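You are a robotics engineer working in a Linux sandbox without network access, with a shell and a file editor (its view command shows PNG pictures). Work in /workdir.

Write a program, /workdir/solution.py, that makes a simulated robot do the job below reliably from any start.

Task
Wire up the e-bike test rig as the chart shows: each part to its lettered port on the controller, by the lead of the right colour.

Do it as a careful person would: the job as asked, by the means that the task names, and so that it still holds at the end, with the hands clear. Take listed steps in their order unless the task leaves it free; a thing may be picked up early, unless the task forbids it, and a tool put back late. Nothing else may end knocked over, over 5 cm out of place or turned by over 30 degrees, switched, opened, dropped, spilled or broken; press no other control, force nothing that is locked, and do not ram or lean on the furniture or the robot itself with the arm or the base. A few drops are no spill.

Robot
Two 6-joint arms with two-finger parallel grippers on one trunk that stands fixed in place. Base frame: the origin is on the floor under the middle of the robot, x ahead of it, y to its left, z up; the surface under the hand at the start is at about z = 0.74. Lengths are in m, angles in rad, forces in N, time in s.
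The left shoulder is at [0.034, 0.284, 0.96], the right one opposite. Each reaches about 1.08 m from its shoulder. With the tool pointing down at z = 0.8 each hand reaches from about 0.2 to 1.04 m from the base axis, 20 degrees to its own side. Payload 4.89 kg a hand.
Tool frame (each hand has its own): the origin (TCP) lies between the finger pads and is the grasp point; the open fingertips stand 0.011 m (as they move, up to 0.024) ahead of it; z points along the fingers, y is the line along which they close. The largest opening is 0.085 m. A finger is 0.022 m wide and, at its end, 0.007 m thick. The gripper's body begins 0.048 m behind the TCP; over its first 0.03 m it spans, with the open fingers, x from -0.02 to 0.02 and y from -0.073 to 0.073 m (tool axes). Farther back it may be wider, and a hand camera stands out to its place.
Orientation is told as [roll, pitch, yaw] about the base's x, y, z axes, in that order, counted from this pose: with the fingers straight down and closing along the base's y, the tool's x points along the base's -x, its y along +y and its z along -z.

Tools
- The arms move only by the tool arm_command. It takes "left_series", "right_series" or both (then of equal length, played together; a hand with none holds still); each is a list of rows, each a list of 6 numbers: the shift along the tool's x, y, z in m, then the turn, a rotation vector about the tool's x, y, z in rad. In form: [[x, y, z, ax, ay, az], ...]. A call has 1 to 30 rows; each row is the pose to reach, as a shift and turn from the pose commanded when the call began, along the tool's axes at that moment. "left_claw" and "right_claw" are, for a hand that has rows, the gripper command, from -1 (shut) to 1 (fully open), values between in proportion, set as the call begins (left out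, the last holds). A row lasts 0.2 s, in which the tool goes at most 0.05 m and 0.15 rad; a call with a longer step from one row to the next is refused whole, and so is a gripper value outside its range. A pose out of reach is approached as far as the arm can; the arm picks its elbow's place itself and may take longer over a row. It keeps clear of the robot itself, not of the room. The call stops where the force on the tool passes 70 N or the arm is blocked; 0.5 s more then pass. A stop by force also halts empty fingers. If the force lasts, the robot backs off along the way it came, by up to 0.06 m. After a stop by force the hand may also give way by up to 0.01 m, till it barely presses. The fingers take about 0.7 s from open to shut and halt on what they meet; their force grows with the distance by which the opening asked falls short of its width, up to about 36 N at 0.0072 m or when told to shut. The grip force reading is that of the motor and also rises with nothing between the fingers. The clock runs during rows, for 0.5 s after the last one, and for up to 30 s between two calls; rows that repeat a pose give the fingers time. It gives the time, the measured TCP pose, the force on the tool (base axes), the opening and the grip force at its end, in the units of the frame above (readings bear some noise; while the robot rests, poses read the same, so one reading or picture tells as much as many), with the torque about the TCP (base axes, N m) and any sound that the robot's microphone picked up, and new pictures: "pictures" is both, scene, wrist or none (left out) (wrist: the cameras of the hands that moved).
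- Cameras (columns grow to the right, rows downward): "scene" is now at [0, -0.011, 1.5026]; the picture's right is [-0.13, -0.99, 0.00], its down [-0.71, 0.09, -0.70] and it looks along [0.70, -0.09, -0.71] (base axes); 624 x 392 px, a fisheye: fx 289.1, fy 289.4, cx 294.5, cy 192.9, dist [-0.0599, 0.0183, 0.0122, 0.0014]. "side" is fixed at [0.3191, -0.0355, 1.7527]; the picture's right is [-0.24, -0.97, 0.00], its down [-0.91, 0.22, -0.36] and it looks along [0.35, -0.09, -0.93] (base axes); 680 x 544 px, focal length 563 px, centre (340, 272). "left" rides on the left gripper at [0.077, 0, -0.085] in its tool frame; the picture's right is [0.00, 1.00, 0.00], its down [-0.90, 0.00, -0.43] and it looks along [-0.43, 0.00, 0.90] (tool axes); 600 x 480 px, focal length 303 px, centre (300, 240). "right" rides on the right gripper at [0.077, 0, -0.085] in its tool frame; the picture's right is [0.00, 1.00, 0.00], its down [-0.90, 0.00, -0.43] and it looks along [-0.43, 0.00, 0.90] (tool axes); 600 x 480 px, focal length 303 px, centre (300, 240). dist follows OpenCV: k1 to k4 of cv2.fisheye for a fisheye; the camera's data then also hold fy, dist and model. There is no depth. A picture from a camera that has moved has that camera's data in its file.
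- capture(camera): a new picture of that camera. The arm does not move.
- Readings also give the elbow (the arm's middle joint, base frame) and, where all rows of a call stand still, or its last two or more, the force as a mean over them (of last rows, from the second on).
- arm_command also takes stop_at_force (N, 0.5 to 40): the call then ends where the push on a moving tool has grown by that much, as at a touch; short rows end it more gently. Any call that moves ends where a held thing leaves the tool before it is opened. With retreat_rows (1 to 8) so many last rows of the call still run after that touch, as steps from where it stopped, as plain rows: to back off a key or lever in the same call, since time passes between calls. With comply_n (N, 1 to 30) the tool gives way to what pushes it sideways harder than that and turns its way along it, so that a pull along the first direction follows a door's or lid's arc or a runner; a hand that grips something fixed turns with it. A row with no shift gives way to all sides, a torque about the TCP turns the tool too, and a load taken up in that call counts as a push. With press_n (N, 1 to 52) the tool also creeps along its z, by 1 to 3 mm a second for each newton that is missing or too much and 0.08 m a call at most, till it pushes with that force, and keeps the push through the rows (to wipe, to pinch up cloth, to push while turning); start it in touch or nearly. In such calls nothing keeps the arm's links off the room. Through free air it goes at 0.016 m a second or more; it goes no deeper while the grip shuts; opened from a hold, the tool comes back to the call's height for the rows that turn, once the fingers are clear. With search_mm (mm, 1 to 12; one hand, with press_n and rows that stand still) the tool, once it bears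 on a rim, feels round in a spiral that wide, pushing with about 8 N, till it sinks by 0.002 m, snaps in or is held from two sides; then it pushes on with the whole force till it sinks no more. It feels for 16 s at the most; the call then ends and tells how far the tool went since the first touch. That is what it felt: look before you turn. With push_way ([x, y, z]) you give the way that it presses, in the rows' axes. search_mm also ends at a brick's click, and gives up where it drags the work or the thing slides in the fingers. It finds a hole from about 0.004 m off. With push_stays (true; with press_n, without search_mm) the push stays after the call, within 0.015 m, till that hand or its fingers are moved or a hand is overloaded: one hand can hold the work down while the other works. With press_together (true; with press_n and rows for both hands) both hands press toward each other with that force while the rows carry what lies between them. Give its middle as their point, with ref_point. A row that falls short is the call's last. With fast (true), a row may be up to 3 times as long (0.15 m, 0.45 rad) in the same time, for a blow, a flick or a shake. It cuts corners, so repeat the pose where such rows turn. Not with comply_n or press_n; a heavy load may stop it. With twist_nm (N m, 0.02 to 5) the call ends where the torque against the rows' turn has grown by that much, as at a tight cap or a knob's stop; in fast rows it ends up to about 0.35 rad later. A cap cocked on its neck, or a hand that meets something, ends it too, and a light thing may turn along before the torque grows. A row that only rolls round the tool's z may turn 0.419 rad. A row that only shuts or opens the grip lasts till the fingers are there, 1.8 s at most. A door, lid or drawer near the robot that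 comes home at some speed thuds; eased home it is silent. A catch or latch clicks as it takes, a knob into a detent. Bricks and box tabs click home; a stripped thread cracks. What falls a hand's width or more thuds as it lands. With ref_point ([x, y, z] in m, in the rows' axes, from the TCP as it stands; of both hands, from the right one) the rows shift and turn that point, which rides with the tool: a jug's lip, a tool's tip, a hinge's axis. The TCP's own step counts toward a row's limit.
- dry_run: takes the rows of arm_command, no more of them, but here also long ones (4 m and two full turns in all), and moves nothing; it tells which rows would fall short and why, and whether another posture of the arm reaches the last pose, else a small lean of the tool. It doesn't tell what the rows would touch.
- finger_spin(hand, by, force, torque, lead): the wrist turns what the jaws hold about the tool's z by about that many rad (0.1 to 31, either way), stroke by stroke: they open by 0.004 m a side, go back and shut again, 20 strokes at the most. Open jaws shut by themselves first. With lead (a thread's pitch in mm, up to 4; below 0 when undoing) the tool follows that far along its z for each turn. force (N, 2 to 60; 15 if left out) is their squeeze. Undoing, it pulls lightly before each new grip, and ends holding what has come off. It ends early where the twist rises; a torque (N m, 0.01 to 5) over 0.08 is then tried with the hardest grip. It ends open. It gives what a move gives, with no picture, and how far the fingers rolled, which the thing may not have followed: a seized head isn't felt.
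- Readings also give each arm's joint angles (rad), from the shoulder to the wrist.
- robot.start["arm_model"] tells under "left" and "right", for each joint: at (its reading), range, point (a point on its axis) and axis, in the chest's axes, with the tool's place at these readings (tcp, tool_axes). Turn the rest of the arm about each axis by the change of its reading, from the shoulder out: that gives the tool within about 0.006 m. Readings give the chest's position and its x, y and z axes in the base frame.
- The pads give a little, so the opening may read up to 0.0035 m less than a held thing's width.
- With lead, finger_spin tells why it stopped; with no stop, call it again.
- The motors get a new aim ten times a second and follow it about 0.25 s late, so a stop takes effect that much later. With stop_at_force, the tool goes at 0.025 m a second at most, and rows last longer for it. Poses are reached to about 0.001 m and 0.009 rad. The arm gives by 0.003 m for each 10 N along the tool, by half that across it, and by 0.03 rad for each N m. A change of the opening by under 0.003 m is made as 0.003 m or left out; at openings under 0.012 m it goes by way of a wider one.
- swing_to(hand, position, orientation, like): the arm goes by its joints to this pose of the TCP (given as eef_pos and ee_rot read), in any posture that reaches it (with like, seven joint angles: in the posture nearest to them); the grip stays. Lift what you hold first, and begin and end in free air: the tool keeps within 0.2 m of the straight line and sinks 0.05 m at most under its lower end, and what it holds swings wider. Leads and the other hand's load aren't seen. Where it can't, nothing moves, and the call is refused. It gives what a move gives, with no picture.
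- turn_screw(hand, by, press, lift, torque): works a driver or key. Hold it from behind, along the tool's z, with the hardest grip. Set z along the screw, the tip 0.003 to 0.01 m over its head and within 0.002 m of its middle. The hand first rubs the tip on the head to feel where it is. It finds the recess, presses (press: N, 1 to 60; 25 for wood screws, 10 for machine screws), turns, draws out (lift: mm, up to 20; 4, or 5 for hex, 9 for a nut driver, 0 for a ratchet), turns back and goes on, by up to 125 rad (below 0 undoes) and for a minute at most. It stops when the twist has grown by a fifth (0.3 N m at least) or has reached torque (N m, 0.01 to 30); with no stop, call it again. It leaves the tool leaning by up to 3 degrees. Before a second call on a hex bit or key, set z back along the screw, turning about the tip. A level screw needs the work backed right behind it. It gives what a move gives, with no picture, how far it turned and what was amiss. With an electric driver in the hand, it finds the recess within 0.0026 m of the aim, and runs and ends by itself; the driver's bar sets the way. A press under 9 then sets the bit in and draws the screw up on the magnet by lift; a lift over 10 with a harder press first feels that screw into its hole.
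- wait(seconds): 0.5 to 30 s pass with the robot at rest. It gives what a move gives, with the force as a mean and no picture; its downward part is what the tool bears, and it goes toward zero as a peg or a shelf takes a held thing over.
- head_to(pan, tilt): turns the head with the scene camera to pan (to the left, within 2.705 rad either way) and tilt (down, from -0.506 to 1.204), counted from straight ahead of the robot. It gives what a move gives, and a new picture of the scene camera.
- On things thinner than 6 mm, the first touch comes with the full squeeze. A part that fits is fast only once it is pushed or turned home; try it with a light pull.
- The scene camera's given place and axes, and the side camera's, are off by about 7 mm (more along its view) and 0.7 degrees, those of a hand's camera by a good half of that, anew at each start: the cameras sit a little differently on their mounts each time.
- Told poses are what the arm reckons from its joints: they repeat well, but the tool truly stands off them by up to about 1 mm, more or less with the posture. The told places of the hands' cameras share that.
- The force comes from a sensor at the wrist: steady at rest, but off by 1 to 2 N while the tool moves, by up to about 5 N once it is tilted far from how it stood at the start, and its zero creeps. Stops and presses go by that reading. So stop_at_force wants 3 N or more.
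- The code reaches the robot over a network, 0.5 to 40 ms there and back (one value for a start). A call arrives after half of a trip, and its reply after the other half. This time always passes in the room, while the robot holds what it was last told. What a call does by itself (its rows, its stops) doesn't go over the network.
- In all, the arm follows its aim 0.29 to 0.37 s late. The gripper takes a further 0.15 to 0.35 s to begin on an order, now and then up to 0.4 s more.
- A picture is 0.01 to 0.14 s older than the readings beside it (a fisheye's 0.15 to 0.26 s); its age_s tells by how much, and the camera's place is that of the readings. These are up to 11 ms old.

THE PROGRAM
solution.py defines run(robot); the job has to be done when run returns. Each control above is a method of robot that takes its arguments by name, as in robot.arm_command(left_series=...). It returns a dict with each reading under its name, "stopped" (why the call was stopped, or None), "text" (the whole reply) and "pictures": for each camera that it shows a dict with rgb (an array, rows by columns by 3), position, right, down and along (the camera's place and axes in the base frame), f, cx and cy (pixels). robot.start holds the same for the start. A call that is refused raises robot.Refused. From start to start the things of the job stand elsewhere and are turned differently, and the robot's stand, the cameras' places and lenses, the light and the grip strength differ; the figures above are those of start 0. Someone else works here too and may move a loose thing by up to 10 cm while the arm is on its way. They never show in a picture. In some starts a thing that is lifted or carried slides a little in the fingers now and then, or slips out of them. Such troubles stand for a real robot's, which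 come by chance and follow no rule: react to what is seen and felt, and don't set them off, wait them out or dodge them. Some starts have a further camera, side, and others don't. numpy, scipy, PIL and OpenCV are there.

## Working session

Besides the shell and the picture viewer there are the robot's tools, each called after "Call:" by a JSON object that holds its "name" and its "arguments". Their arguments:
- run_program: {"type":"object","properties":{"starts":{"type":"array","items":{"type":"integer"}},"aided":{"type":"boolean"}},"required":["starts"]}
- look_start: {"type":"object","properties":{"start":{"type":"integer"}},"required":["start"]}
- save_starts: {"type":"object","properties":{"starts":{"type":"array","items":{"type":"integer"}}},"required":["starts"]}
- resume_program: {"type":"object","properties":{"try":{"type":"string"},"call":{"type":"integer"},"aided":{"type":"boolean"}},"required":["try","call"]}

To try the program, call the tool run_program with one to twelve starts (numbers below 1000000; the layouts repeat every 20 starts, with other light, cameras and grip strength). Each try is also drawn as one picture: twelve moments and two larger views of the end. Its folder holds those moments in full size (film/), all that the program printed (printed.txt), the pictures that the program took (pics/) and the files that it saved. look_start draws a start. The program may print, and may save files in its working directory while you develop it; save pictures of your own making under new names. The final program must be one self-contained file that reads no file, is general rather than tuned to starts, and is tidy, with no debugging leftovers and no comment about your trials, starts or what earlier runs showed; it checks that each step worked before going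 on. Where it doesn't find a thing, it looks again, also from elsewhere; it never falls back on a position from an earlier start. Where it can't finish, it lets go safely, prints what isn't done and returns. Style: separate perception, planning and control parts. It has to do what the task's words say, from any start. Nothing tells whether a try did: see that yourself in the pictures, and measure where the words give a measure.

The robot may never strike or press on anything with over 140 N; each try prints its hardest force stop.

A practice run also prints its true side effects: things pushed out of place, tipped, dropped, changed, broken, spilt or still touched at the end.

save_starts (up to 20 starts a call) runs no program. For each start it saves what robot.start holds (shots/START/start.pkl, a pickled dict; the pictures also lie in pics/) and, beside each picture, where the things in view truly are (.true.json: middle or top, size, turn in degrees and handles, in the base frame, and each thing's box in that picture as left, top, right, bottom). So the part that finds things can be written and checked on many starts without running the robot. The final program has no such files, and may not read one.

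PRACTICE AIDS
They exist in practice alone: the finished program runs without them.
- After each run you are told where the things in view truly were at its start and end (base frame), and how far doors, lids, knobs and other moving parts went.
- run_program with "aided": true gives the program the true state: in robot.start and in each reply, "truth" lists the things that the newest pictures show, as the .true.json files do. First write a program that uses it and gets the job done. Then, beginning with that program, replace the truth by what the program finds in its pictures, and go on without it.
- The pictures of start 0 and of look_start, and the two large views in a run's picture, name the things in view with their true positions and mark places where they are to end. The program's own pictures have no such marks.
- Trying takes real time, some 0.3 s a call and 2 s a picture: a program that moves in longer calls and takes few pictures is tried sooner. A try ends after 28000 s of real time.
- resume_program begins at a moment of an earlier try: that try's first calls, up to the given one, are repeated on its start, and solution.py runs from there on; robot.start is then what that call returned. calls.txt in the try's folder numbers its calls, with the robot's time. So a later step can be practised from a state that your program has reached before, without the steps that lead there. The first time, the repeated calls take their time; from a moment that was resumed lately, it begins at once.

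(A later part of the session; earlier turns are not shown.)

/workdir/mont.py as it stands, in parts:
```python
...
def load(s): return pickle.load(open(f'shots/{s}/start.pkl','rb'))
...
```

View /workdir/v/scene0.png

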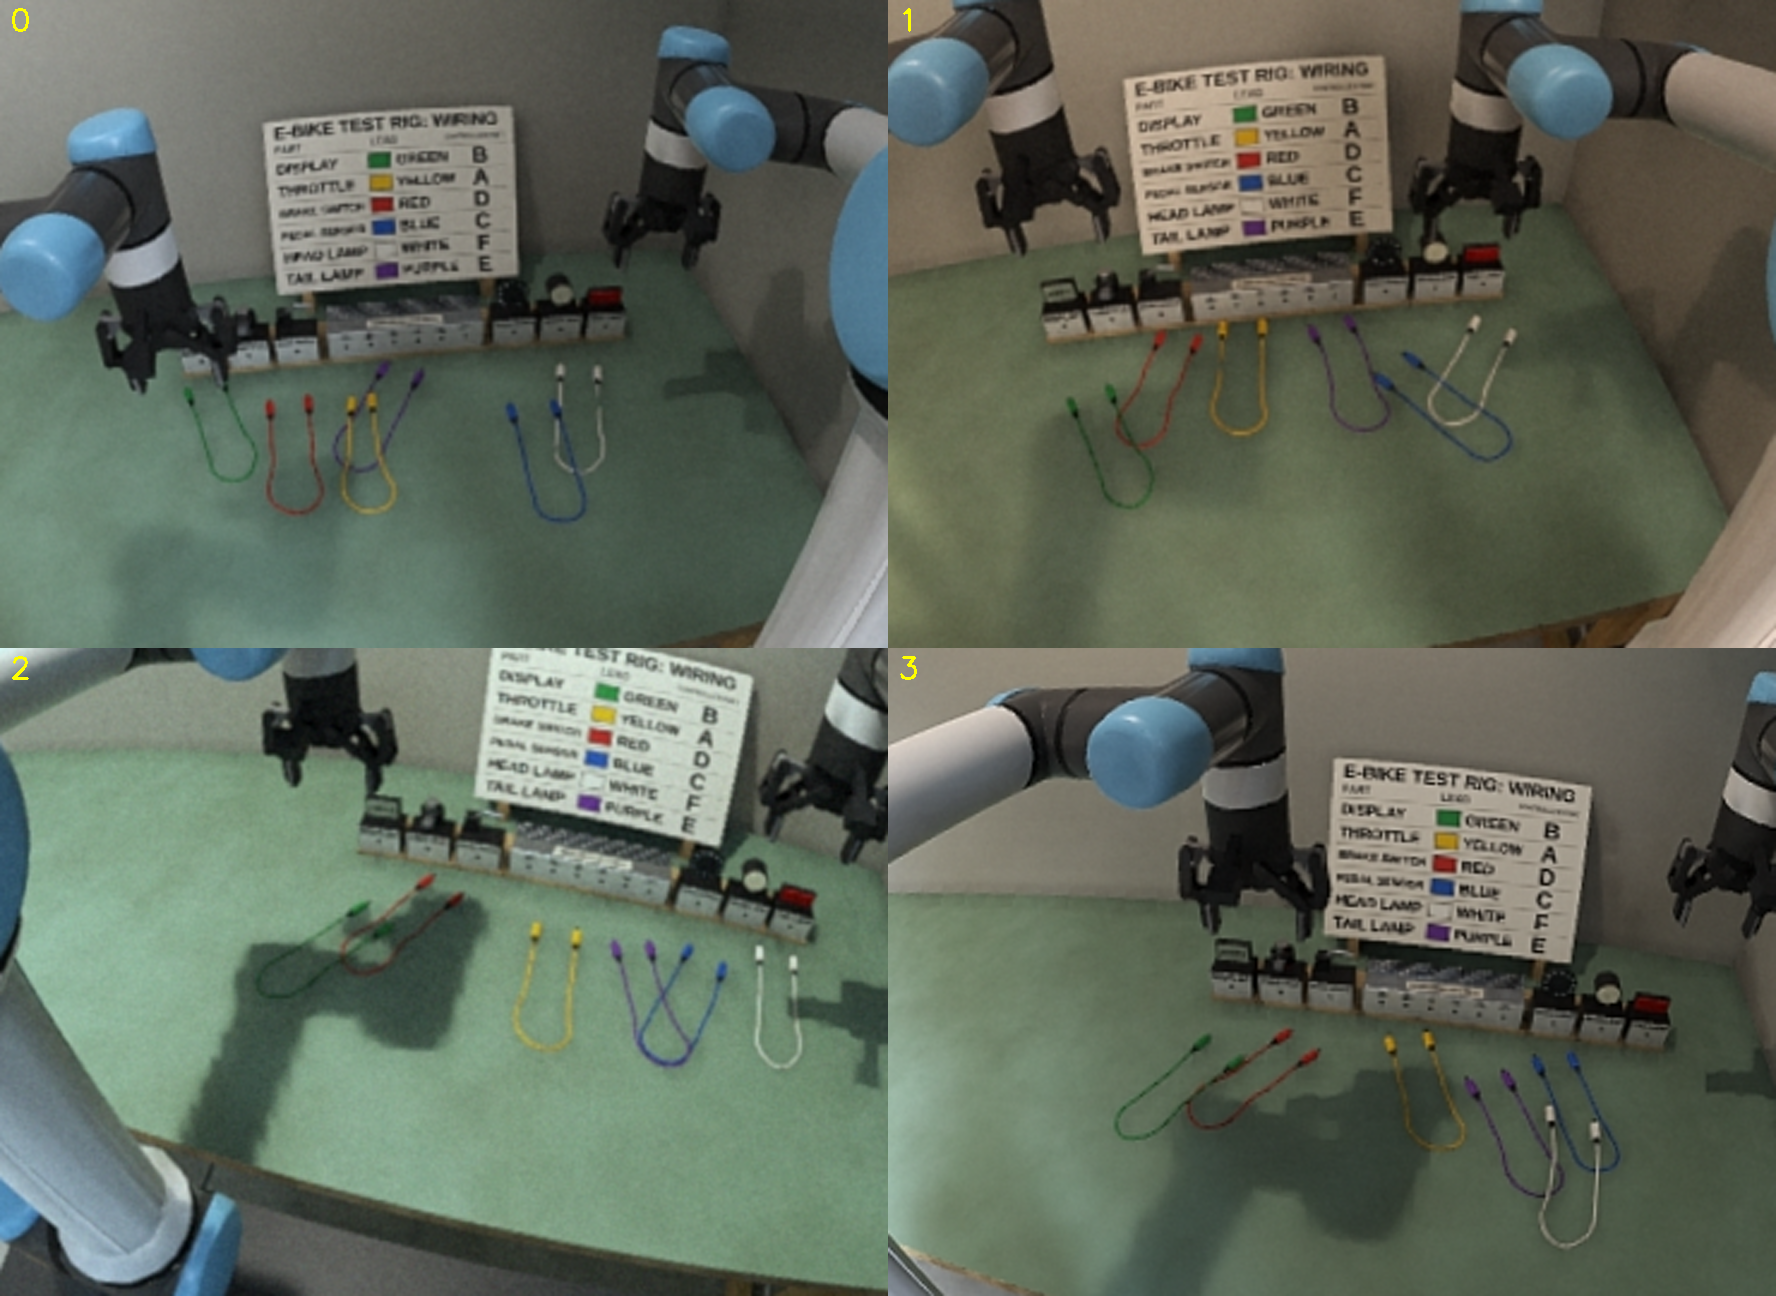

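View /workdir/v/scene4.png

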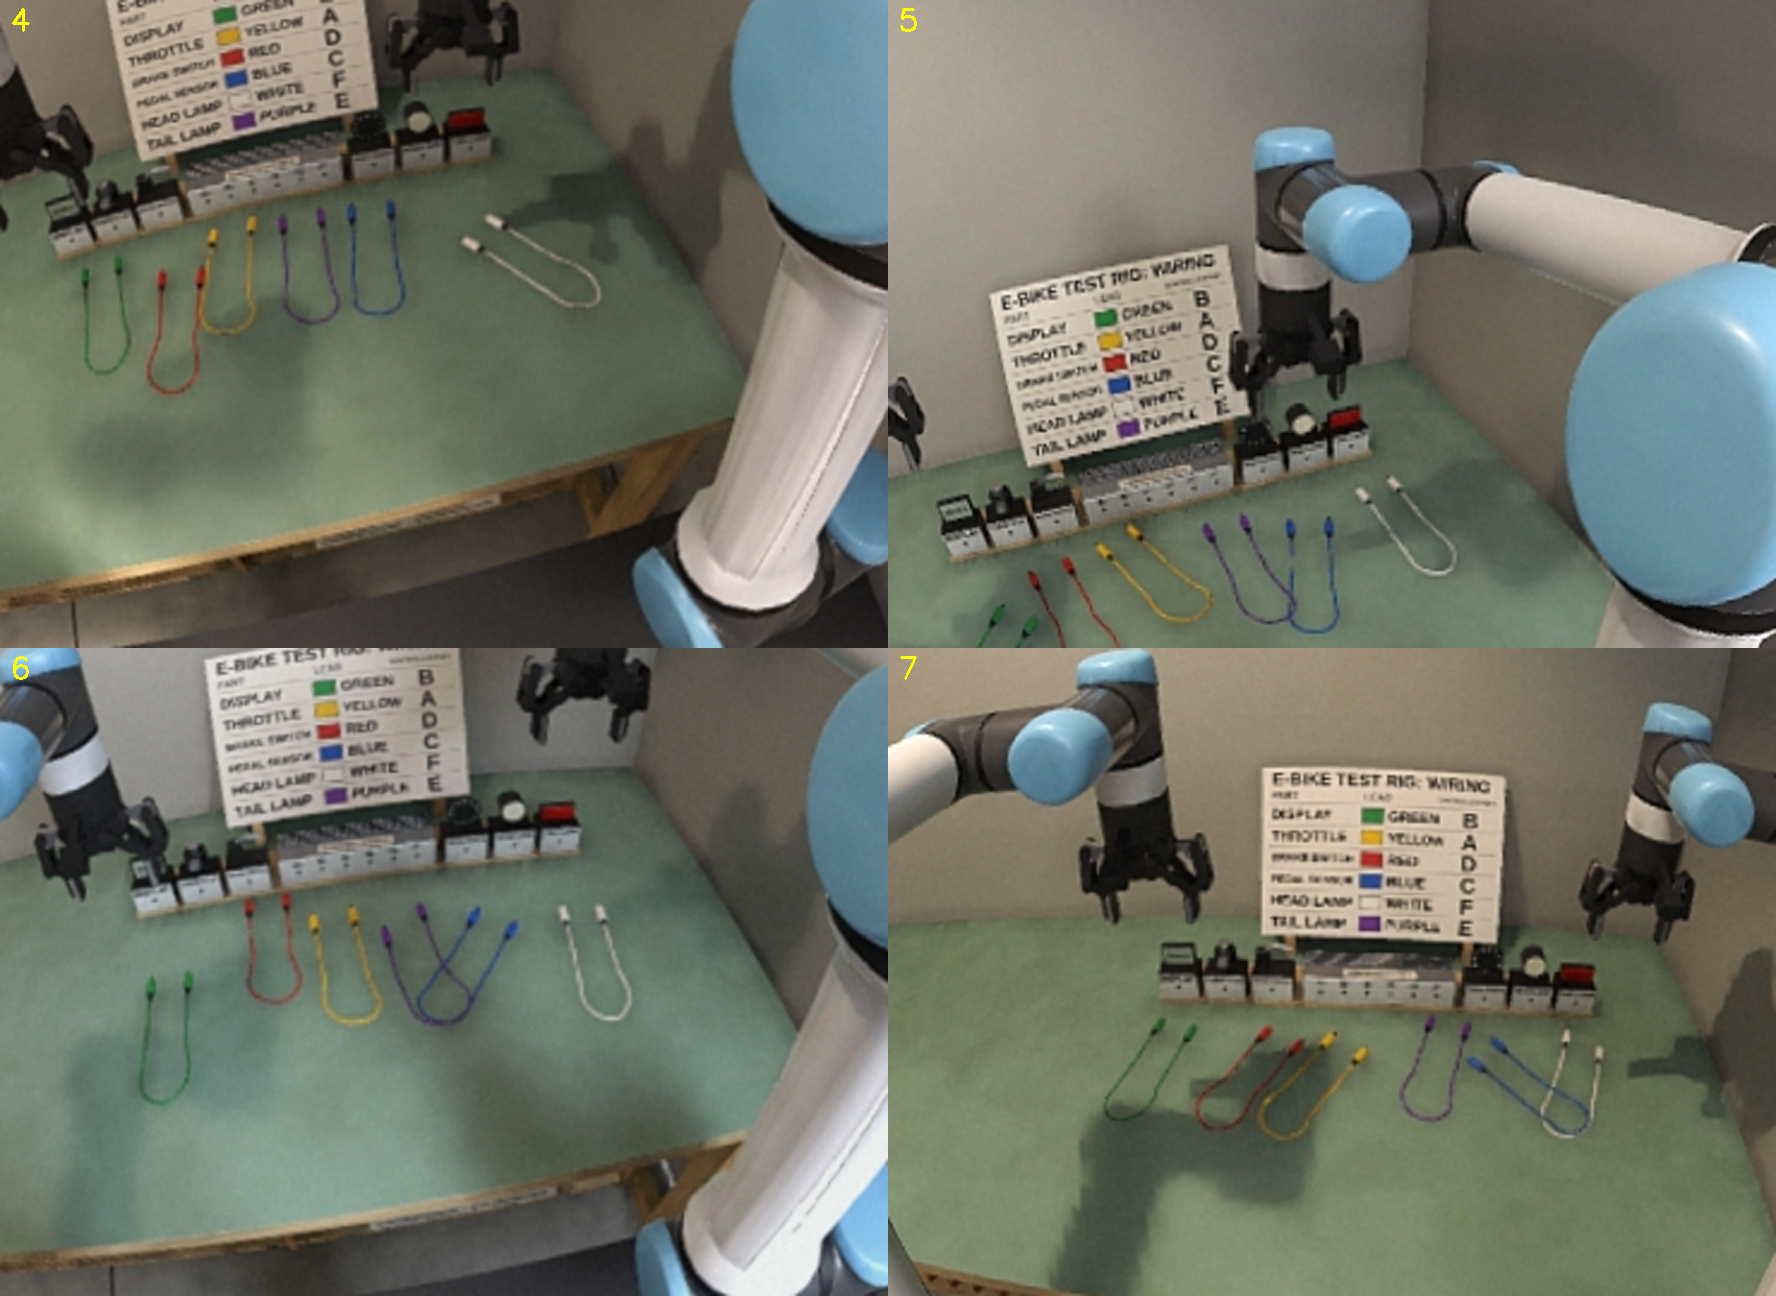

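View /workdir/v/scene8.png

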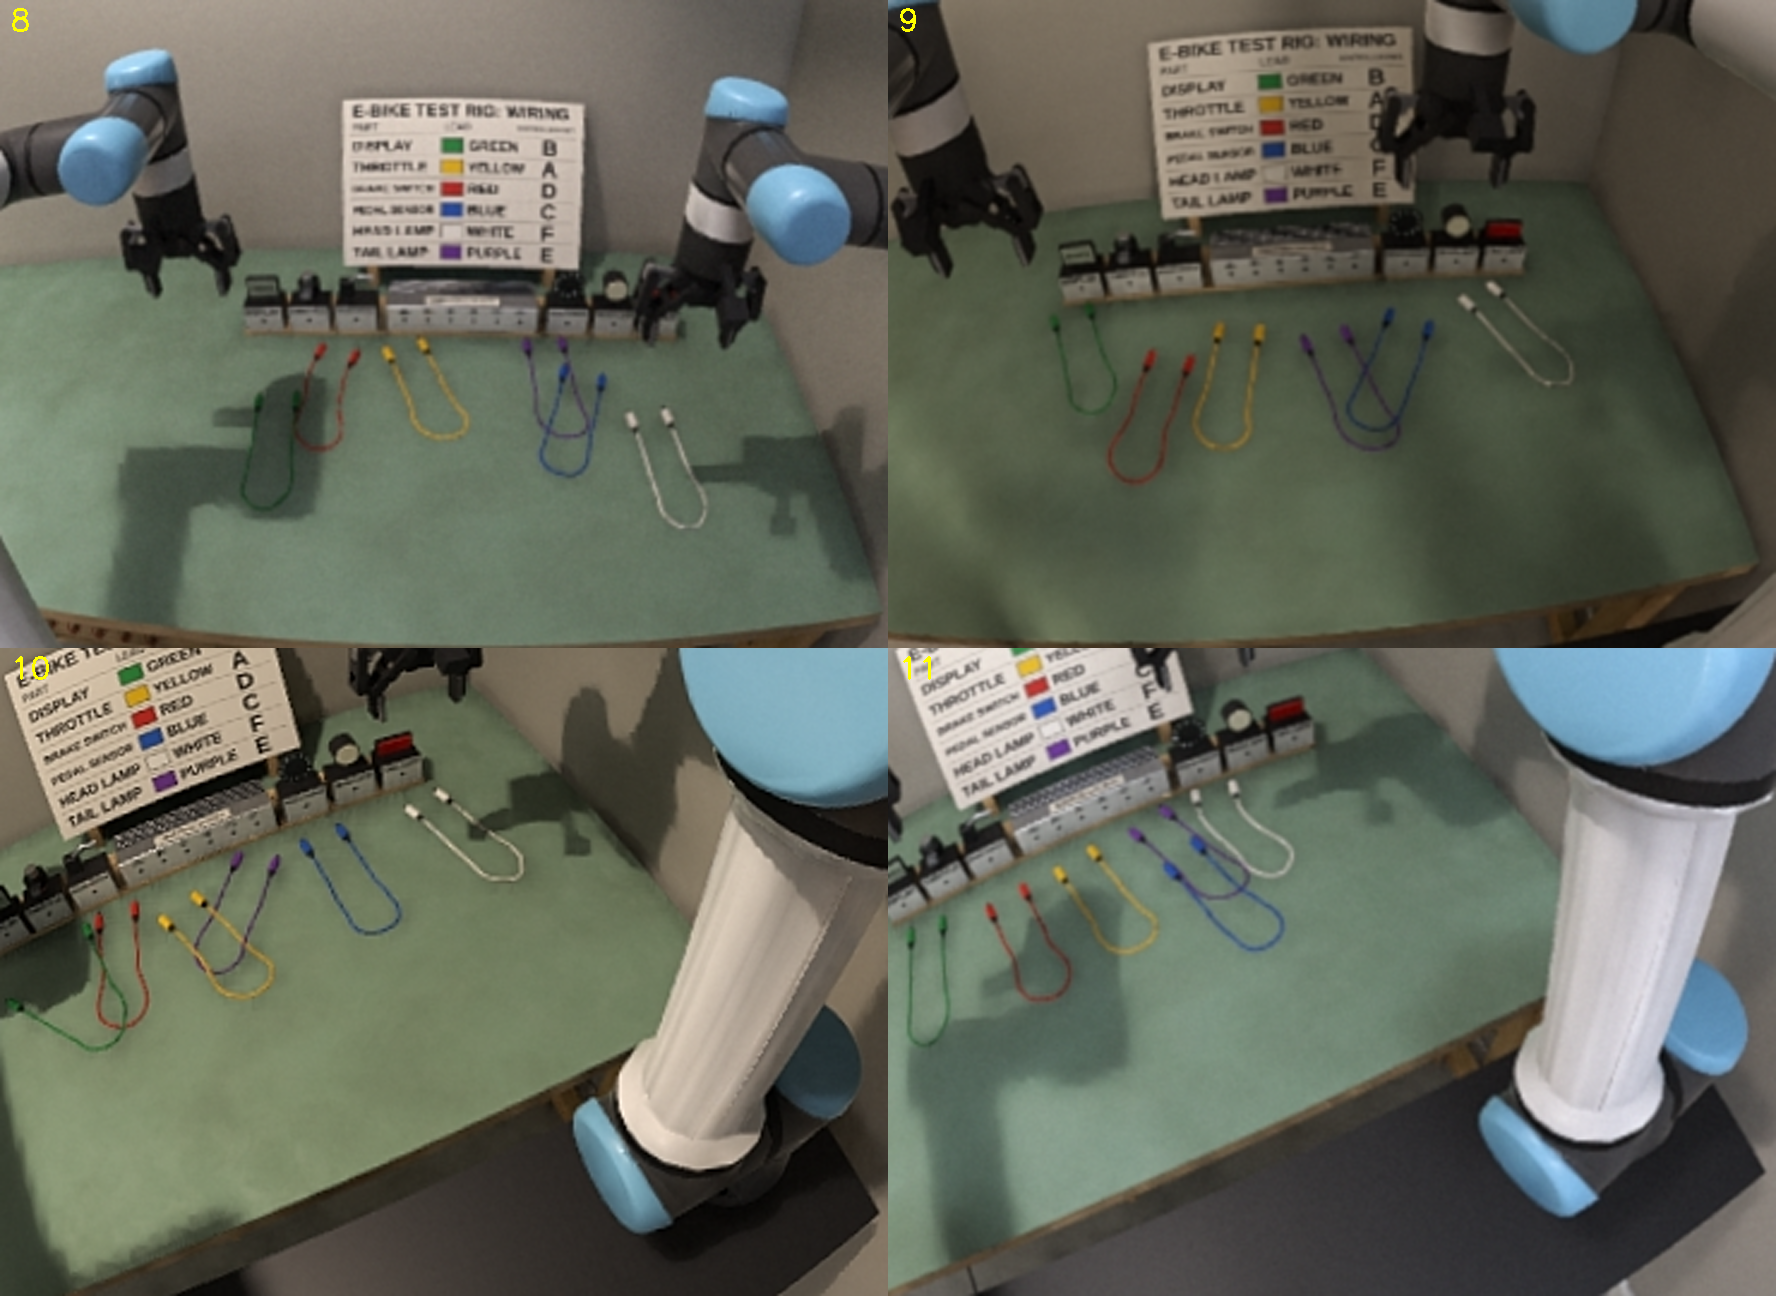

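View /workdir/v/scene12.png

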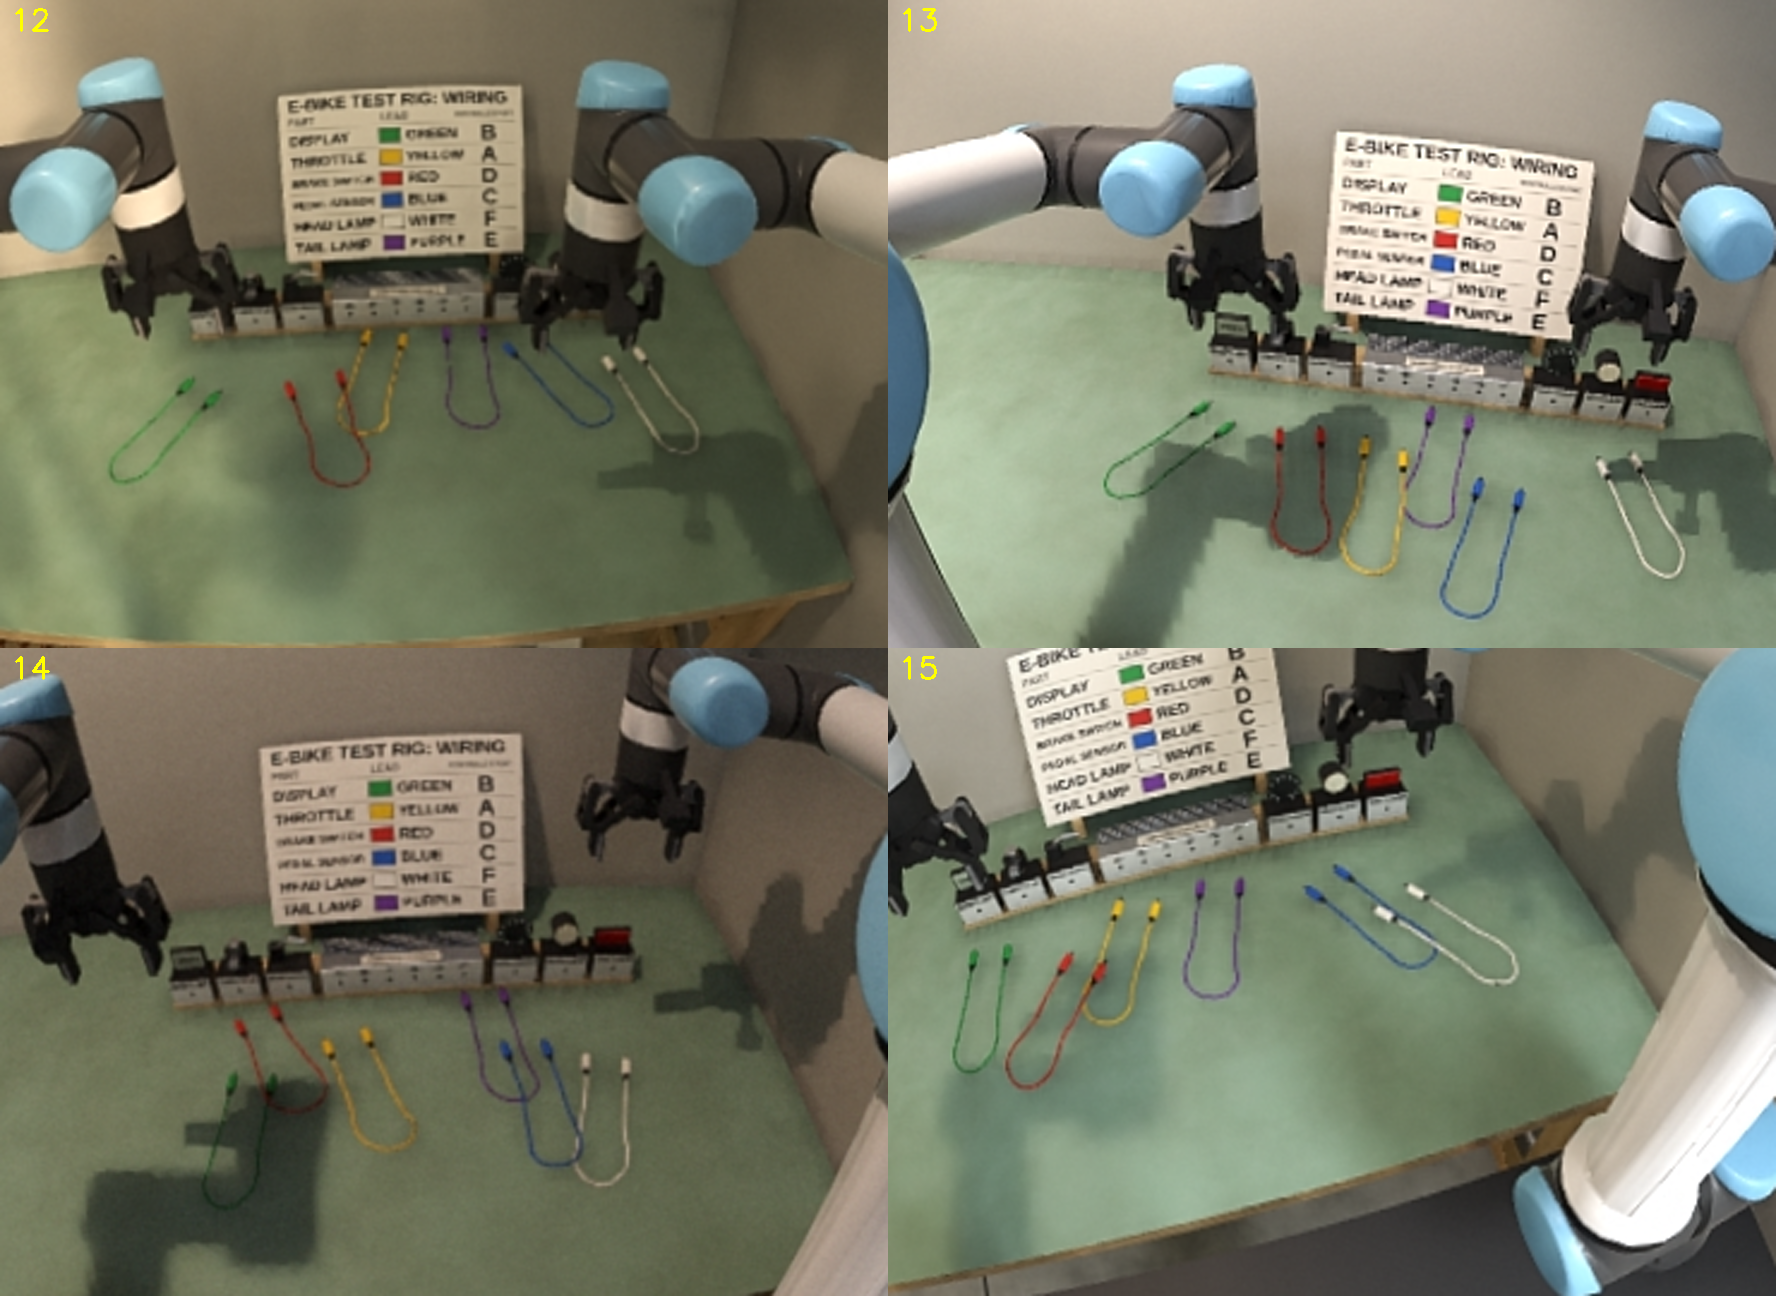

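View /workdir/v/scene16.png

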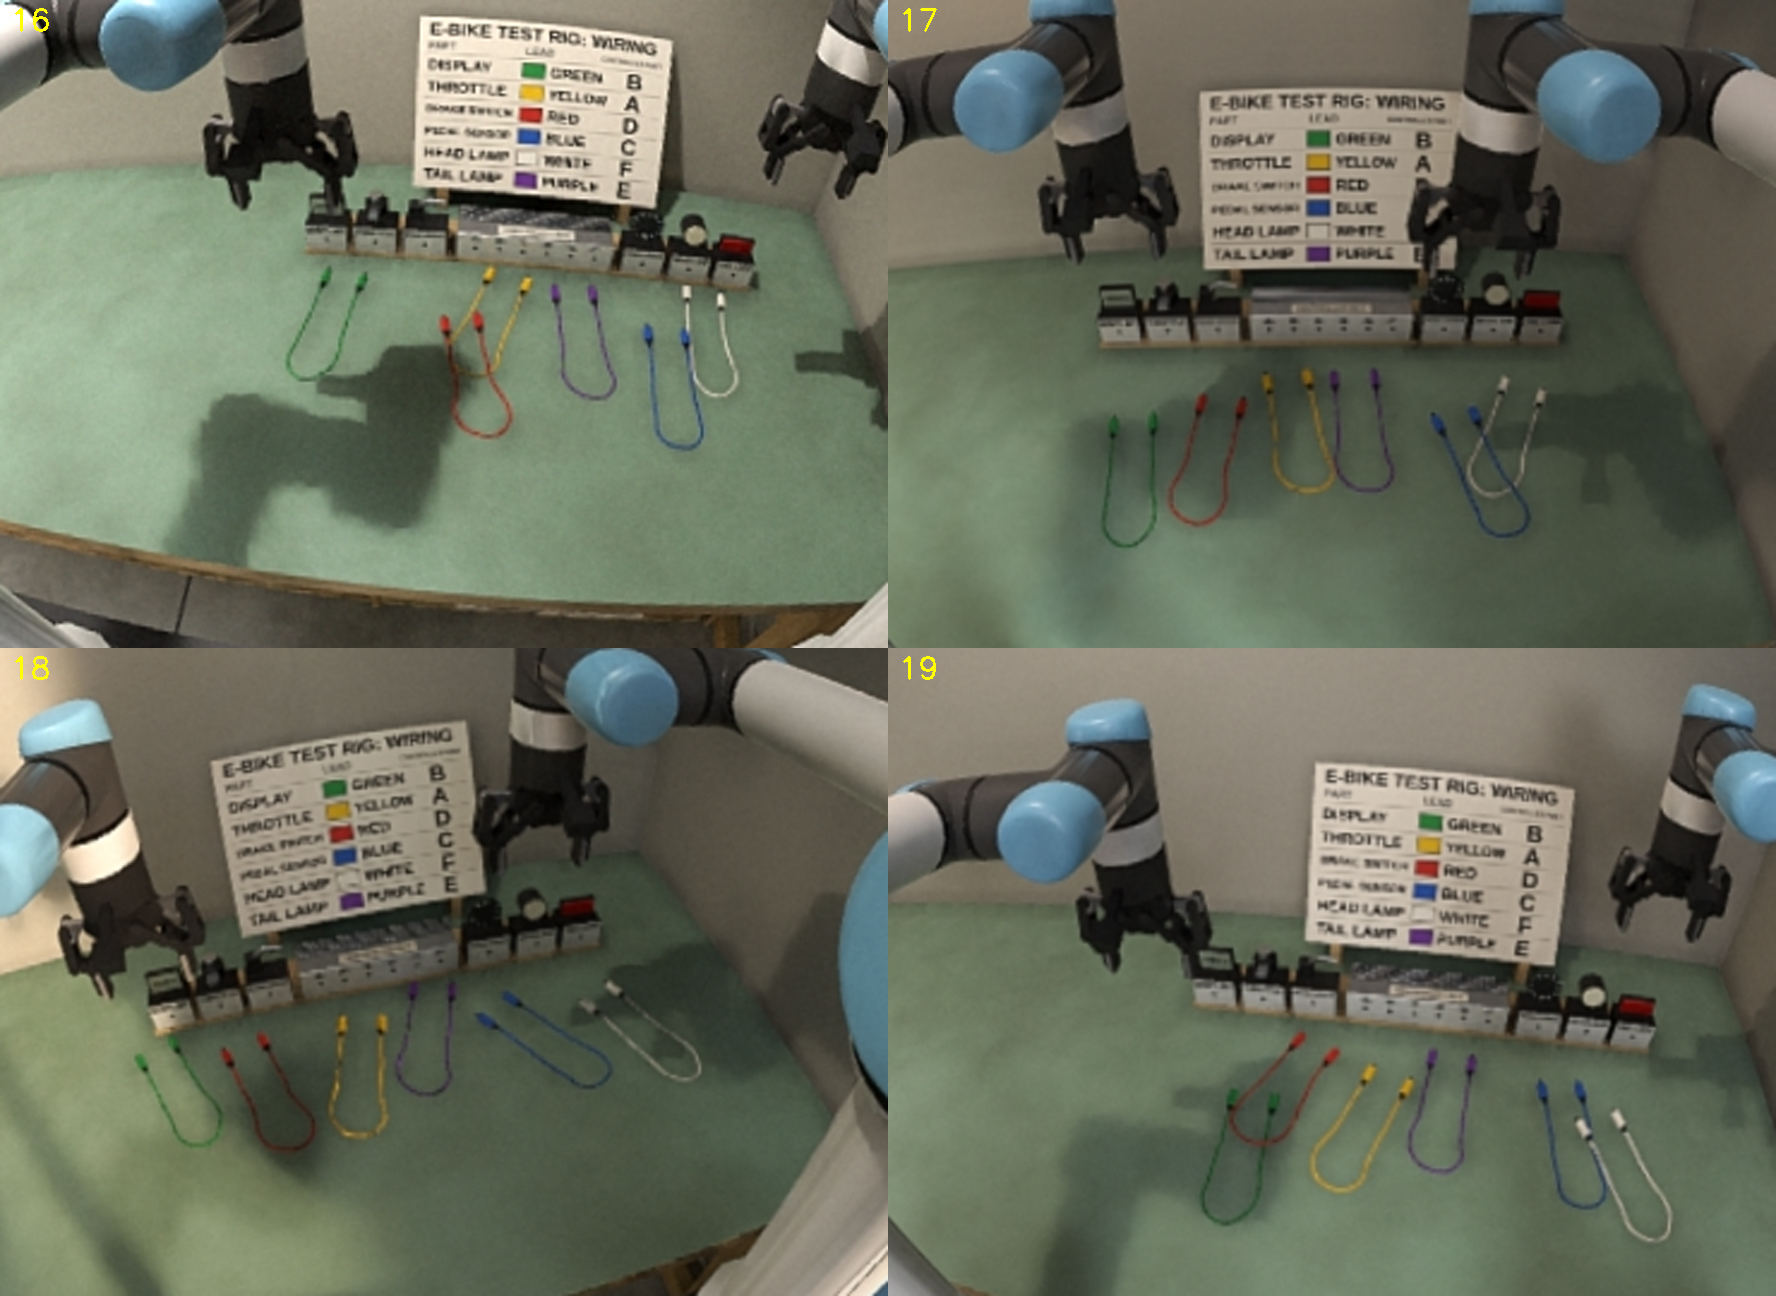

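```bash
cd /workdir; python3 - <<'E'
import json,glob
names=set()
for s in range(20):
    T={}
    for f in glob.glob(f'shots/{s}/pics/*.true.json'):
        for t in json.load(open(f))['things']:
            names.add(t['name'])
            if 'plug' in t['name']: T[(t['name'],tuple(t['centre']))]=t
    print(s,' '.join(f"{k[0][0]}({k[1][0]:.2f},{k[1][1]:.2f},{k[1][2]:.3f},{t['yaw']+90:.0f},{t['tilt']})" for k,t in sorted(T.items(),key=lambda kv:-kv[0][1][1])))
print(names)
E
```

```text
0 g(0.77,0.29,0.746,21,90) g(0.80,0.23,0.746,21,90) r(0.73,0.15,0.746,4,90) r(0.73,0.09,0.746,4,90) y(0.72,0.02,0.747,-6,90) y(0.72,-0.01,0.746,0,90) b(0.68,-0.21,0.746,1,90) b(0.67,-0.28,0.749,1,85) w(0.75,-0.31,0.746,-15,90) w(0.74,-0.37,0.746,-15,90)
1 g(0.63,0.29,0.746,23,90) g(0.65,0.23,0.746,20,90) r(0.75,0.16,0.746,-19,90) r(0.73,0.10,0.746,-19,90) y(0.75,0.06,0.746,-5,90) y(0.75,0.00,0.746,-5,90) b(0.61,-0.17,0.746,35,90) b(0.65,-0.21,0.747,35,90) w(0.71,-0.33,0.746,-35,90) w(0.68,-0.37,0.746,-36,90)
2 g(0.65,0.31,0.746,-34,90) g(0.61,0.26,0.747,-33,89) r(0.73,0.23,0.746,-27,90) r(0.70,0.17,0.746,-27,90) y(0.67,0.04,0.746,2,90) y(0.67,-0.02,0.746,2,90) b(0.69,-0.18,0.746,-20,90) b(0.67,-0.24,0.746,-11,90) w(0.72,-0.31,0.746,-2,90) w(0.72,-0.37,0.746,-2,90)
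3 g(0.67,0.34,0.746,-26,90) g(0.64,0.28,0.747,-33,89) r(0.70,0.22,0.746,-36,90) r(0.67,0.17,0.746,-37,90) y(0.71,0.05,0.746,19,90) y(0.73,-0.00,0.746,19,90) b(0.71,-0.17,0.746,19,90) w(0.61,-0.19,0.747,5,89) b(0.73,-0.23,0.746,19,90) w(0.59,-0.26,0.747,1,89)
4 g(0.76,0.35,0.746,5,90) g(0.76,0.29,0.746,5,90) r(0.71,0.21,0.746,-3,90) r(0.69,0.15,0.746,-8,90) y(0.77,0.12,0.746,-12,90) y(0.77,0.06,0.746,-10,90) b(0.75,-0.09,0.746,-8,90) b(0.74,-0.15,0.746,-8,90) w(0.64,-0.25,0.746,37,90) w(0.68,-0.30,0.746,37,90)
5 g(0.69,0.18,0.746,-35,90) g(0.65,0.13,0.746,-35,90) r(0.74,0.11,0.746,13,90) r(0.75,0.05,0.746,13,90) y(0.76,-0.01,0.746,24,90) y(0.79,-0.06,0.746,24,90) b(0.71,-0.30,0.746,-17,90) b(0.69,-0.35,0.746,-22,90) w(0.73,-0.43,0.746,4,90) w(0.73,-0.49,0.746,4,90)
6 g(0.66,0.27,0.746,-1,90) g(0.66,0.21,0.746,-1,90) r(0.79,0.11,0.746,1,90) r(0.79,0.05,0.746,1,90) y(0.73,0.01,0.746,3,90) y(0.74,-0.05,0.746,3,90) b(0.70,-0.23,0.746,-35,90) b(0.66,-0.28,0.746,-37,90) w(0.68,-0.37,0.746,-6,90) w(0.67,-0.42,0.746,-6,90)
7 g(0.81,0.34,0.746,-15,90) g(0.79,0.28,0.746,-15,90) r(0.80,0.16,0.746,-27,90) r(0.77,0.11,0.746,-27,90) y(0.79,0.06,0.746,-30,90) y(0.76,0.01,0.746,-30,90) b(0.75,-0.17,0.746,44,90) b(0.79,-0.21,0.746,36,90) w(0.81,-0.33,0.746,-20,90) w(0.78,-0.38,0.746,-15,90)
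8 g(0.71,0.29,0.746,4,90) g(0.71,0.23,0.746,4,90) r(0.83,0.21,0.746,-15,90) r(0.81,0.15,0.746,-15,90) y(0.82,0.10,0.746,22,90) y(0.84,0.04,0.746,22,90) b(0.78,-0.18,0.746,-14,90) b(0.76,-0.24,0.746,-16,90) w(0.68,-0.28,0.746,8,90) w(0.69,-0.34,0.746,8,90)
9 g(0.73,0.36,0.746,20,90) g(0.75,0.30,0.746,20,90) r(0.64,0.20,0.746,-14,90) r(0.62,0.14,0.746,-14,90) y(0.68,0.10,0.746,-9,90) y(0.67,0.04,0.746,-9,90) b(0.69,-0.16,0.746,-25,90) b(0.66,-0.21,0.746,-21,90) w(0.71,-0.28,0.746,28,90) w(0.74,-0.33,0.746,28,90)
10 g(0.66,0.32,0.747,39,90) g(0.73,0.18,0.747,10,88) r(0.73,0.16,0.746,-6,90) r(0.73,0.10,0.746,-9,90) y(0.68,0.06,0.747,23,89) y(0.69,0.01,0.746,22,90) b(0.71,-0.17,0.746,4,90) b(0.72,-0.23,0.746,4,90) w(0.71,-0.34,0.746,14,90) w(0.72,-0.40,0.746,14,90)
11 g(0.73,0.32,0.746,-8,90) g(0.72,0.26,0.746,-8,90) r(0.69,0.18,0.746,9,90) r(0.70,0.12,0.746,9,90) y(0.70,0.06,0.746,13,90) y(0.72,-0.00,0.746,13,90) b(0.62,-0.10,0.746,14,90) b(0.65,-0.14,0.746,11,90) w(0.75,-0.17,0.746,-11,90) w(0.73,-0.23,0.746,-11,90)
12 g(0.76,0.34,0.746,-34,90) g(0.72,0.29,0.746,-34,90) r(0.73,0.17,0.746,20,90) r(0.75,0.09,0.746,13,90) y(0.84,0.05,0.746,-14,90) y(0.83,-0.01,0.746,-13,90) b(0.80,-0.18,0.746,29,90) b(0.83,-0.23,0.746,29,90) w(0.76,-0.33,0.746,16,90) w(0.77,-0.39,0.746,16,90)
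13 g(0.69,0.34,0.746,-34,90) g(0.66,0.29,0.746,-34,90) r(0.65,0.21,0.746,12,90) r(0.67,0.15,0.746,12,90) y(0.66,0.08,0.746,3,90) y(0.64,0.02,0.747,6,89) b(0.61,-0.09,0.746,-11,90) b(0.60,-0.14,0.746,-11,90) w(0.67,-0.28,0.746,20,90) w(0.69,-0.33,0.746,20,90)
14 g(0.61,0.23,0.746,-7,90) r(0.72,0.23,0.746,26,90) r(0.74,0.18,0.746,26,90) g(0.60,0.17,0.746,-7,90) y(0.67,0.09,0.746,18,90) y(0.68,0.04,0.746,18,90) b(0.64,-0.16,0.747,9,89) b(0.64,-0.22,0.746,6,90) w(0.61,-0.27,0.746,-12,90) w(0.59,-0.33,0.746,-16,90)
15 g(0.70,0.33,0.746,-10,90) g(0.69,0.28,0.746,-10,90) r(0.64,0.18,0.746,-35,90) r(0.60,0.13,0.747,-35,89) y(0.71,0.09,0.746,-23,90) y(0.69,0.04,0.746,-23,90) b(0.65,-0.20,0.746,29,90) b(0.68,-0.25,0.746,28,90) w(0.58,-0.28,0.747,36,90) w(0.61,-0.34,0.746,33,90)
16 g(0.76,0.26,0.746,-6,90) g(0.76,0.20,0.746,-6,90) r(0.68,0.06,0.747,13,89) r(0.69,0.01,0.747,11,90) y(0.79,-0.00,0.746,-16,90) y(0.78,-0.06,0.746,-16,90) b(0.69,-0.25,0.746,1,90) b(0.70,-0.31,0.746,1,90) w(0.79,-0.33,0.746,-9,90) w(0.79,-0.38,0.746,-9,90)
17 g(0.60,0.30,0.746,6,90) g(0.61,0.24,0.746,6,90) r(0.65,0.17,0.746,-7,90) r(0.64,0.11,0.746,-7,90) y(0.69,0.07,0.746,9,90) y(0.70,0.01,0.746,9,90) b(0.61,-0.17,0.746,16,90) b(0.62,-0.23,0.746,11,90) w(0.68,-0.28,0.746,-25,90) w(0.66,-0.33,0.746,-25,90)
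18 g(0.72,0.28,0.746,23,90) g(0.74,0.22,0.746,23,90) r(0.69,0.13,0.746,17,90) r(0.70,0.08,0.746,17,90) y(0.71,-0.04,0.746,-13,90) y(0.69,-0.10,0.746,-13,90) b(0.66,-0.26,0.746,33,90) b(0.69,-0.31,0.746,33,90) w(0.65,-0.42,0.746,24,90) w(0.67,-0.47,0.746,24,90)
19 g(0.59,0.24,0.746,1,90) g(0.59,0.18,0.746,1,90) r(0.72,0.17,0.746,-24,90) r(0.69,0.12,0.746,-24,90) y(0.67,0.06,0.746,-19,90) y(0.65,0.00,0.746,-19,90) b(0.67,-0.20,0.746,7,90) w(0.60,-0.26,0.746,23,90) b(0.67,-0.26,0.746,8,90) w(0.62,-0.32,0.746,21,90)
{'blue lead', 'white plug', 'purple lead', 'green lead', 'white lead', 'yellow lead', 'red plug', 'blue plug', 'red lead', 'green plug', 'yellow plug'}
```

```bash
cd /workdir; cat > base.py <<'E'
import numpy as np, pickle, time
from scipy.spatial.transform import Rotation as Rot
R0=np.diag([-1.,1.,-1.])
def rpy(r,p,y): return Rot.from_euler('xyz',[r,p,y]).as_matrix()@R0
class Arm:
    def __init__(s,robot,name):
        s.robot=robot; s.name=name; s.last=robot.start
        s.p=np.array(robot.start[name+'_eef_pos']); s.R=rpy(*robot.start[name+'_ee_rot'])
    def meas(s):
        return np.array(s.last[s.name+'_eef_pos']), rpy(*s.last[s.name+'_ee_rot'])
    def go(s,p,R=None,step=0.04,rstep=0.12,hold=1,claw=None,**kw):
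        p=np.array(p,float); R=s.R if R is None else R
        d=s.R.T@(p-s.p); rv=Rot.from_matrix(s.R.T@R).as_rotvec()
        n=int(max(1,np.ceil(np.linalg.norm(d)/step),np.ceil(np.linalg.norm(rv)/rstep)))
        if n+hold>30:
            s.go(s.p+(p-s.p)/2,s.R@Rot.from_rotvec(rv/2).as_matrix(),step,rstep,0,claw)
            return s.go(p,R,step,rstep,hold,claw,**kw)
        rows=[list(np.r_[d,rv]*min(1,(i+1)/n)) for i in range(n+hold)]
        rows=[[float(x) for x in r] for r in rows]
        a={s.name+'_series':rows}
        if claw is not None: a[s.name+'_claw']=claw
        s.last=s.robot.arm_command(**a,**kw)
        s.p,s.R=p,R
        if s.last['stopped']: s.p,s.R=s.meas()
        return s.last
    def snap(s,tag):
        r=s.robot.capture(camera=s.name)
        pic=r['pictures'][s.name]
        pickle.dump(dict(pic=pic,read={k:v for k,v in s.last.items() if k!='pictures'}),open(f'{tag}.pkl','wb'))
        return r
E
cat base.py > solution.py; cat >> solution.py <<'E'
def run(robot):
    L=Arm(robot,'left'); R=Arm(robot,'right')
    t=time.time()
    print(R.go([0.55,-0.40,1.0],rpy(0,0,0))['text'])
    print(L.go([0.70,0.15,0.90],rpy(0,-0.4,0))['text'])
    r=L.snap('a0'); print(r['text'], list(r))
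    print(L.go([0.78,0.15,0.82],rpy(0,-0.4,0))['text'])
    L.snap('a1')
    print(L.go([0.78,0.0,0.82],rpy(0,-0.4,0))['text'])
    L.snap('a2')
    print(L.go([0.78,0.0,0.85],rpy(0,0,0))['text'])
    L.snap('a3')
    print(L.go([0.73,0.12,0.79],rpy(0,0,0))['text'])
    L.snap('a4')
    print(L.go([0.73,0.12,0.79],rpy(0,0,-1.5))['text'])
    L.snap('a5')
    print(L.go([0.70,0.1,0.86],rpy(0,0,0))['text'])
    print(L.go([0.70,0.1,0.9],rpy(0,-1.0,0))['text'])
    L.snap('a6')
    print(time.time()-t)
E
```

```text
(no output)
```

Call:
{"name": "run_program", "arguments": {"starts": [0], "aided": true}}

```text
start 0: the program ran to its end; ended at 20 s after 16 calls; force stops 0; side effects: none; picture: runs/002_start0/film.png
truly, at the start (base frame, m): green lead middle [0.677, 0.218, 0.743]; green plug middle [0.774, 0.287, 0.746], turned -69.0 degrees; green plug middle [0.796, 0.231, 0.746], turned -69.0 degrees; yellow lead middle [0.607, 0.009, 0.745]; yellow plug middle [0.72, 0.023, 0.747], turned -96.0 degrees; yellow plug middle [0.724, -0.008, 0.746], turned -90.0 degrees; red lead middle [0.615, 0.112, 0.743]; red plug middle [0.728, 0.15, 0.746], turned -86.0 degrees; red plug middle [0.732, 0.09, 0.746], turned -86.0 degrees; blue lead middle [0.559, -0.247, 0.745]; blue plug middle [0.675, -0.213, 0.746], turned -89.0 degrees; blue plug middle [0.673, -0.28, 0.749], turned -89.0 degrees; white lead middle [0.634, -0.308, 0.743]; white plug middle [0.751, -0.308, 0.746], turned -105.0 degrees; white plug middle [0.739, -0.367, 0.746], turned -105.0 degrees; purple lead middle [0.676, -0.002, 0.743]
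truly, at the end (base frame, m): green lead middle [0.677, 0.218, 0.743]; green plug middle [0.774, 0.287, 0.746], turned -69.0 degrees; green plug middle [0.796, 0.231, 0.746], turned -69.0 degrees; yellow lead middle [0.607, 0.009, 0.745]; yellow plug middle [0.72, 0.023, 0.747], turned -96.0 degrees; yellow plug middle [0.724, -0.008, 0.746], turned -90.0 degrees; red lead middle [0.615, 0.112, 0.743]; red plug middle [0.728, 0.15, 0.746], turned -86.0 degrees; red plug middle [0.732, 0.09, 0.746], turned -86.0 degrees; blue lead middle [0.559, -0.247, 0.745]; blue plug middle [0.675, -0.213, 0.746], turned -89.0 degrees; blue plug middle [0.673, -0.28, 0.749], turned -89.0 degrees; white lead middle [0.634, -0.308, 0.743]; white plug middle [0.751, -0.308, 0.746], turned -105.0 degrees; white plug middle [0.739, -0.367, 0.746], turned -105.0 degrees; purple lead middle [0.676, -0.002, 0.743]
01], [0.0, -0.0001, 1.0]]
head pan, tilt: [-0.127, 0.792]
t: 13.7
left_eef_pos: [0.7297, 0.1196, 0.7895]
left_ee_rot: [0.002, -0.004, -1.5]
left_contact_force: [0.8, 0.2, 0.4]
left_ft_torque: [-0.04, 0.11, 0.02]
left_finger_gap: 0.0852
left_gripper_force: 0.0
left_joint angles: [0.237, 0.791, 0.0, 1.4, 2.194, 1.569, -1.262]
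left_elbow: [0.3519, 0.3421, 1.259]
right_eef_pos: [0.5497, -0.4002, 0.9998]
right_ee_rot: [-0.002, 0.0, 0.001]
right_contact_force: [0.3, 0.3, 0.0]
right_ft_torque: [-0.05, 0.05, 0.02]
right_finger_gap: 0.0852
right_gripper_force: 0.2
right_joint angles: [-0.236, 0.016, 0.0, 1.929, 1.946, 1.573, -0.236]
right_elbow: [0.0679, -0.4149, 1.3851]
left joints allow a turn about the tool's z of: [1.745, -4.189]
chest position: [0.0, 0.0, 0.96]
chest axes: [[1.0, 0.0, 0.0], [0.0, 1.0, 0.0], [0.0, 0.0, 1.0]]
head pan, tilt: [-0.127, 0.792]
t: 17.2
left_eef_pos: [0.7001, 0.1, 0.8596]
left_ee_rot: [-0.002, -0.003, -0.003]
left_contact_force: [1.5, 0.1, -0.2]
left_ft_torque: [-0.01, 0.23, 0.01]
left_finger_gap: 0.0852
left_gripper_force: 0.0
left_joint angles: [0.276, 0.663, 0.0, 1.426, 2.091, 1.571, 0.271]
left_elbow: [0.3099, 0.3421, 1.295]
right_eef_pos: [0.5497, -0.4002, 0.9997]
right_ee_rot: [-0.002, 0.0, 0.001]
right_contact_force: [0.2, 0.1, -0.2]
right_ft_torque: [-0.03, 0.03, 0.02]
right_finger_gap: 0.0852
right_gripper_force: 0.0
right_joint angles: [-0.236, 0.016, 0.0, 1.929, 1.946, 1.573, -0.237]
right_elbow: [0.0679, -0.4149, 1.3851]
left joints allow a turn about the tool's z of: [3.316, -2.793]
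chest position: [0.0, 0.0, 0.96]
chest axes: [[1.0, 0.0, 0.0], [0.0, 1.0, 0.0], [0.0, 0.0, 1.0]]
head pan, tilt: [-0.127, 0.792]
t: 19.9
left_eef_pos: [0.7002, 0.0995, 0.8998]
left_ee_rot: [0.002, -1.0, -0.004]
left_contact_force: [0.6, -0.7, -0.6]
left_ft_torque: [0.01, -0.06, 0.15]
left_finger_gap: 0.0852
left_gripper_force: 0.0
left_joint angles: [0.382, 0.691, 0.0, 1.925, 3.583, 1.888, 0.211]
left_elbow: [0.3091, 0.3121, 1.2868]
right_eef_pos: [0.5497, -0.4002, 0.9998]
right_ee_rot: [-0.002, 0.0, 0.001]
right_contact_force: [0.6, -0.3, 0.0]
right_ft_torque: [0.03, 0.08, 0.02]
right_finger_gap: 0.0852
right_gripper_force: 0.0
right_joint angles: [-0.236, 0.016, 0.0, 1.93, 1.946, 1.573, -0.236]
right_elbow: [0.0679, -0.4149, 1.3851]
left joints allow a turn about the tool's z of: [3.142, -2.793]
chest position: [0.0, 0.0, 0.96]
chest axes: [[1.0, 0.0, 0.0], [0.0, 1.0, 0.0], [0.0, 0.0, 1.0]]
head pan, tilt: [-0.127, 0.792]
16.65399742126465
```

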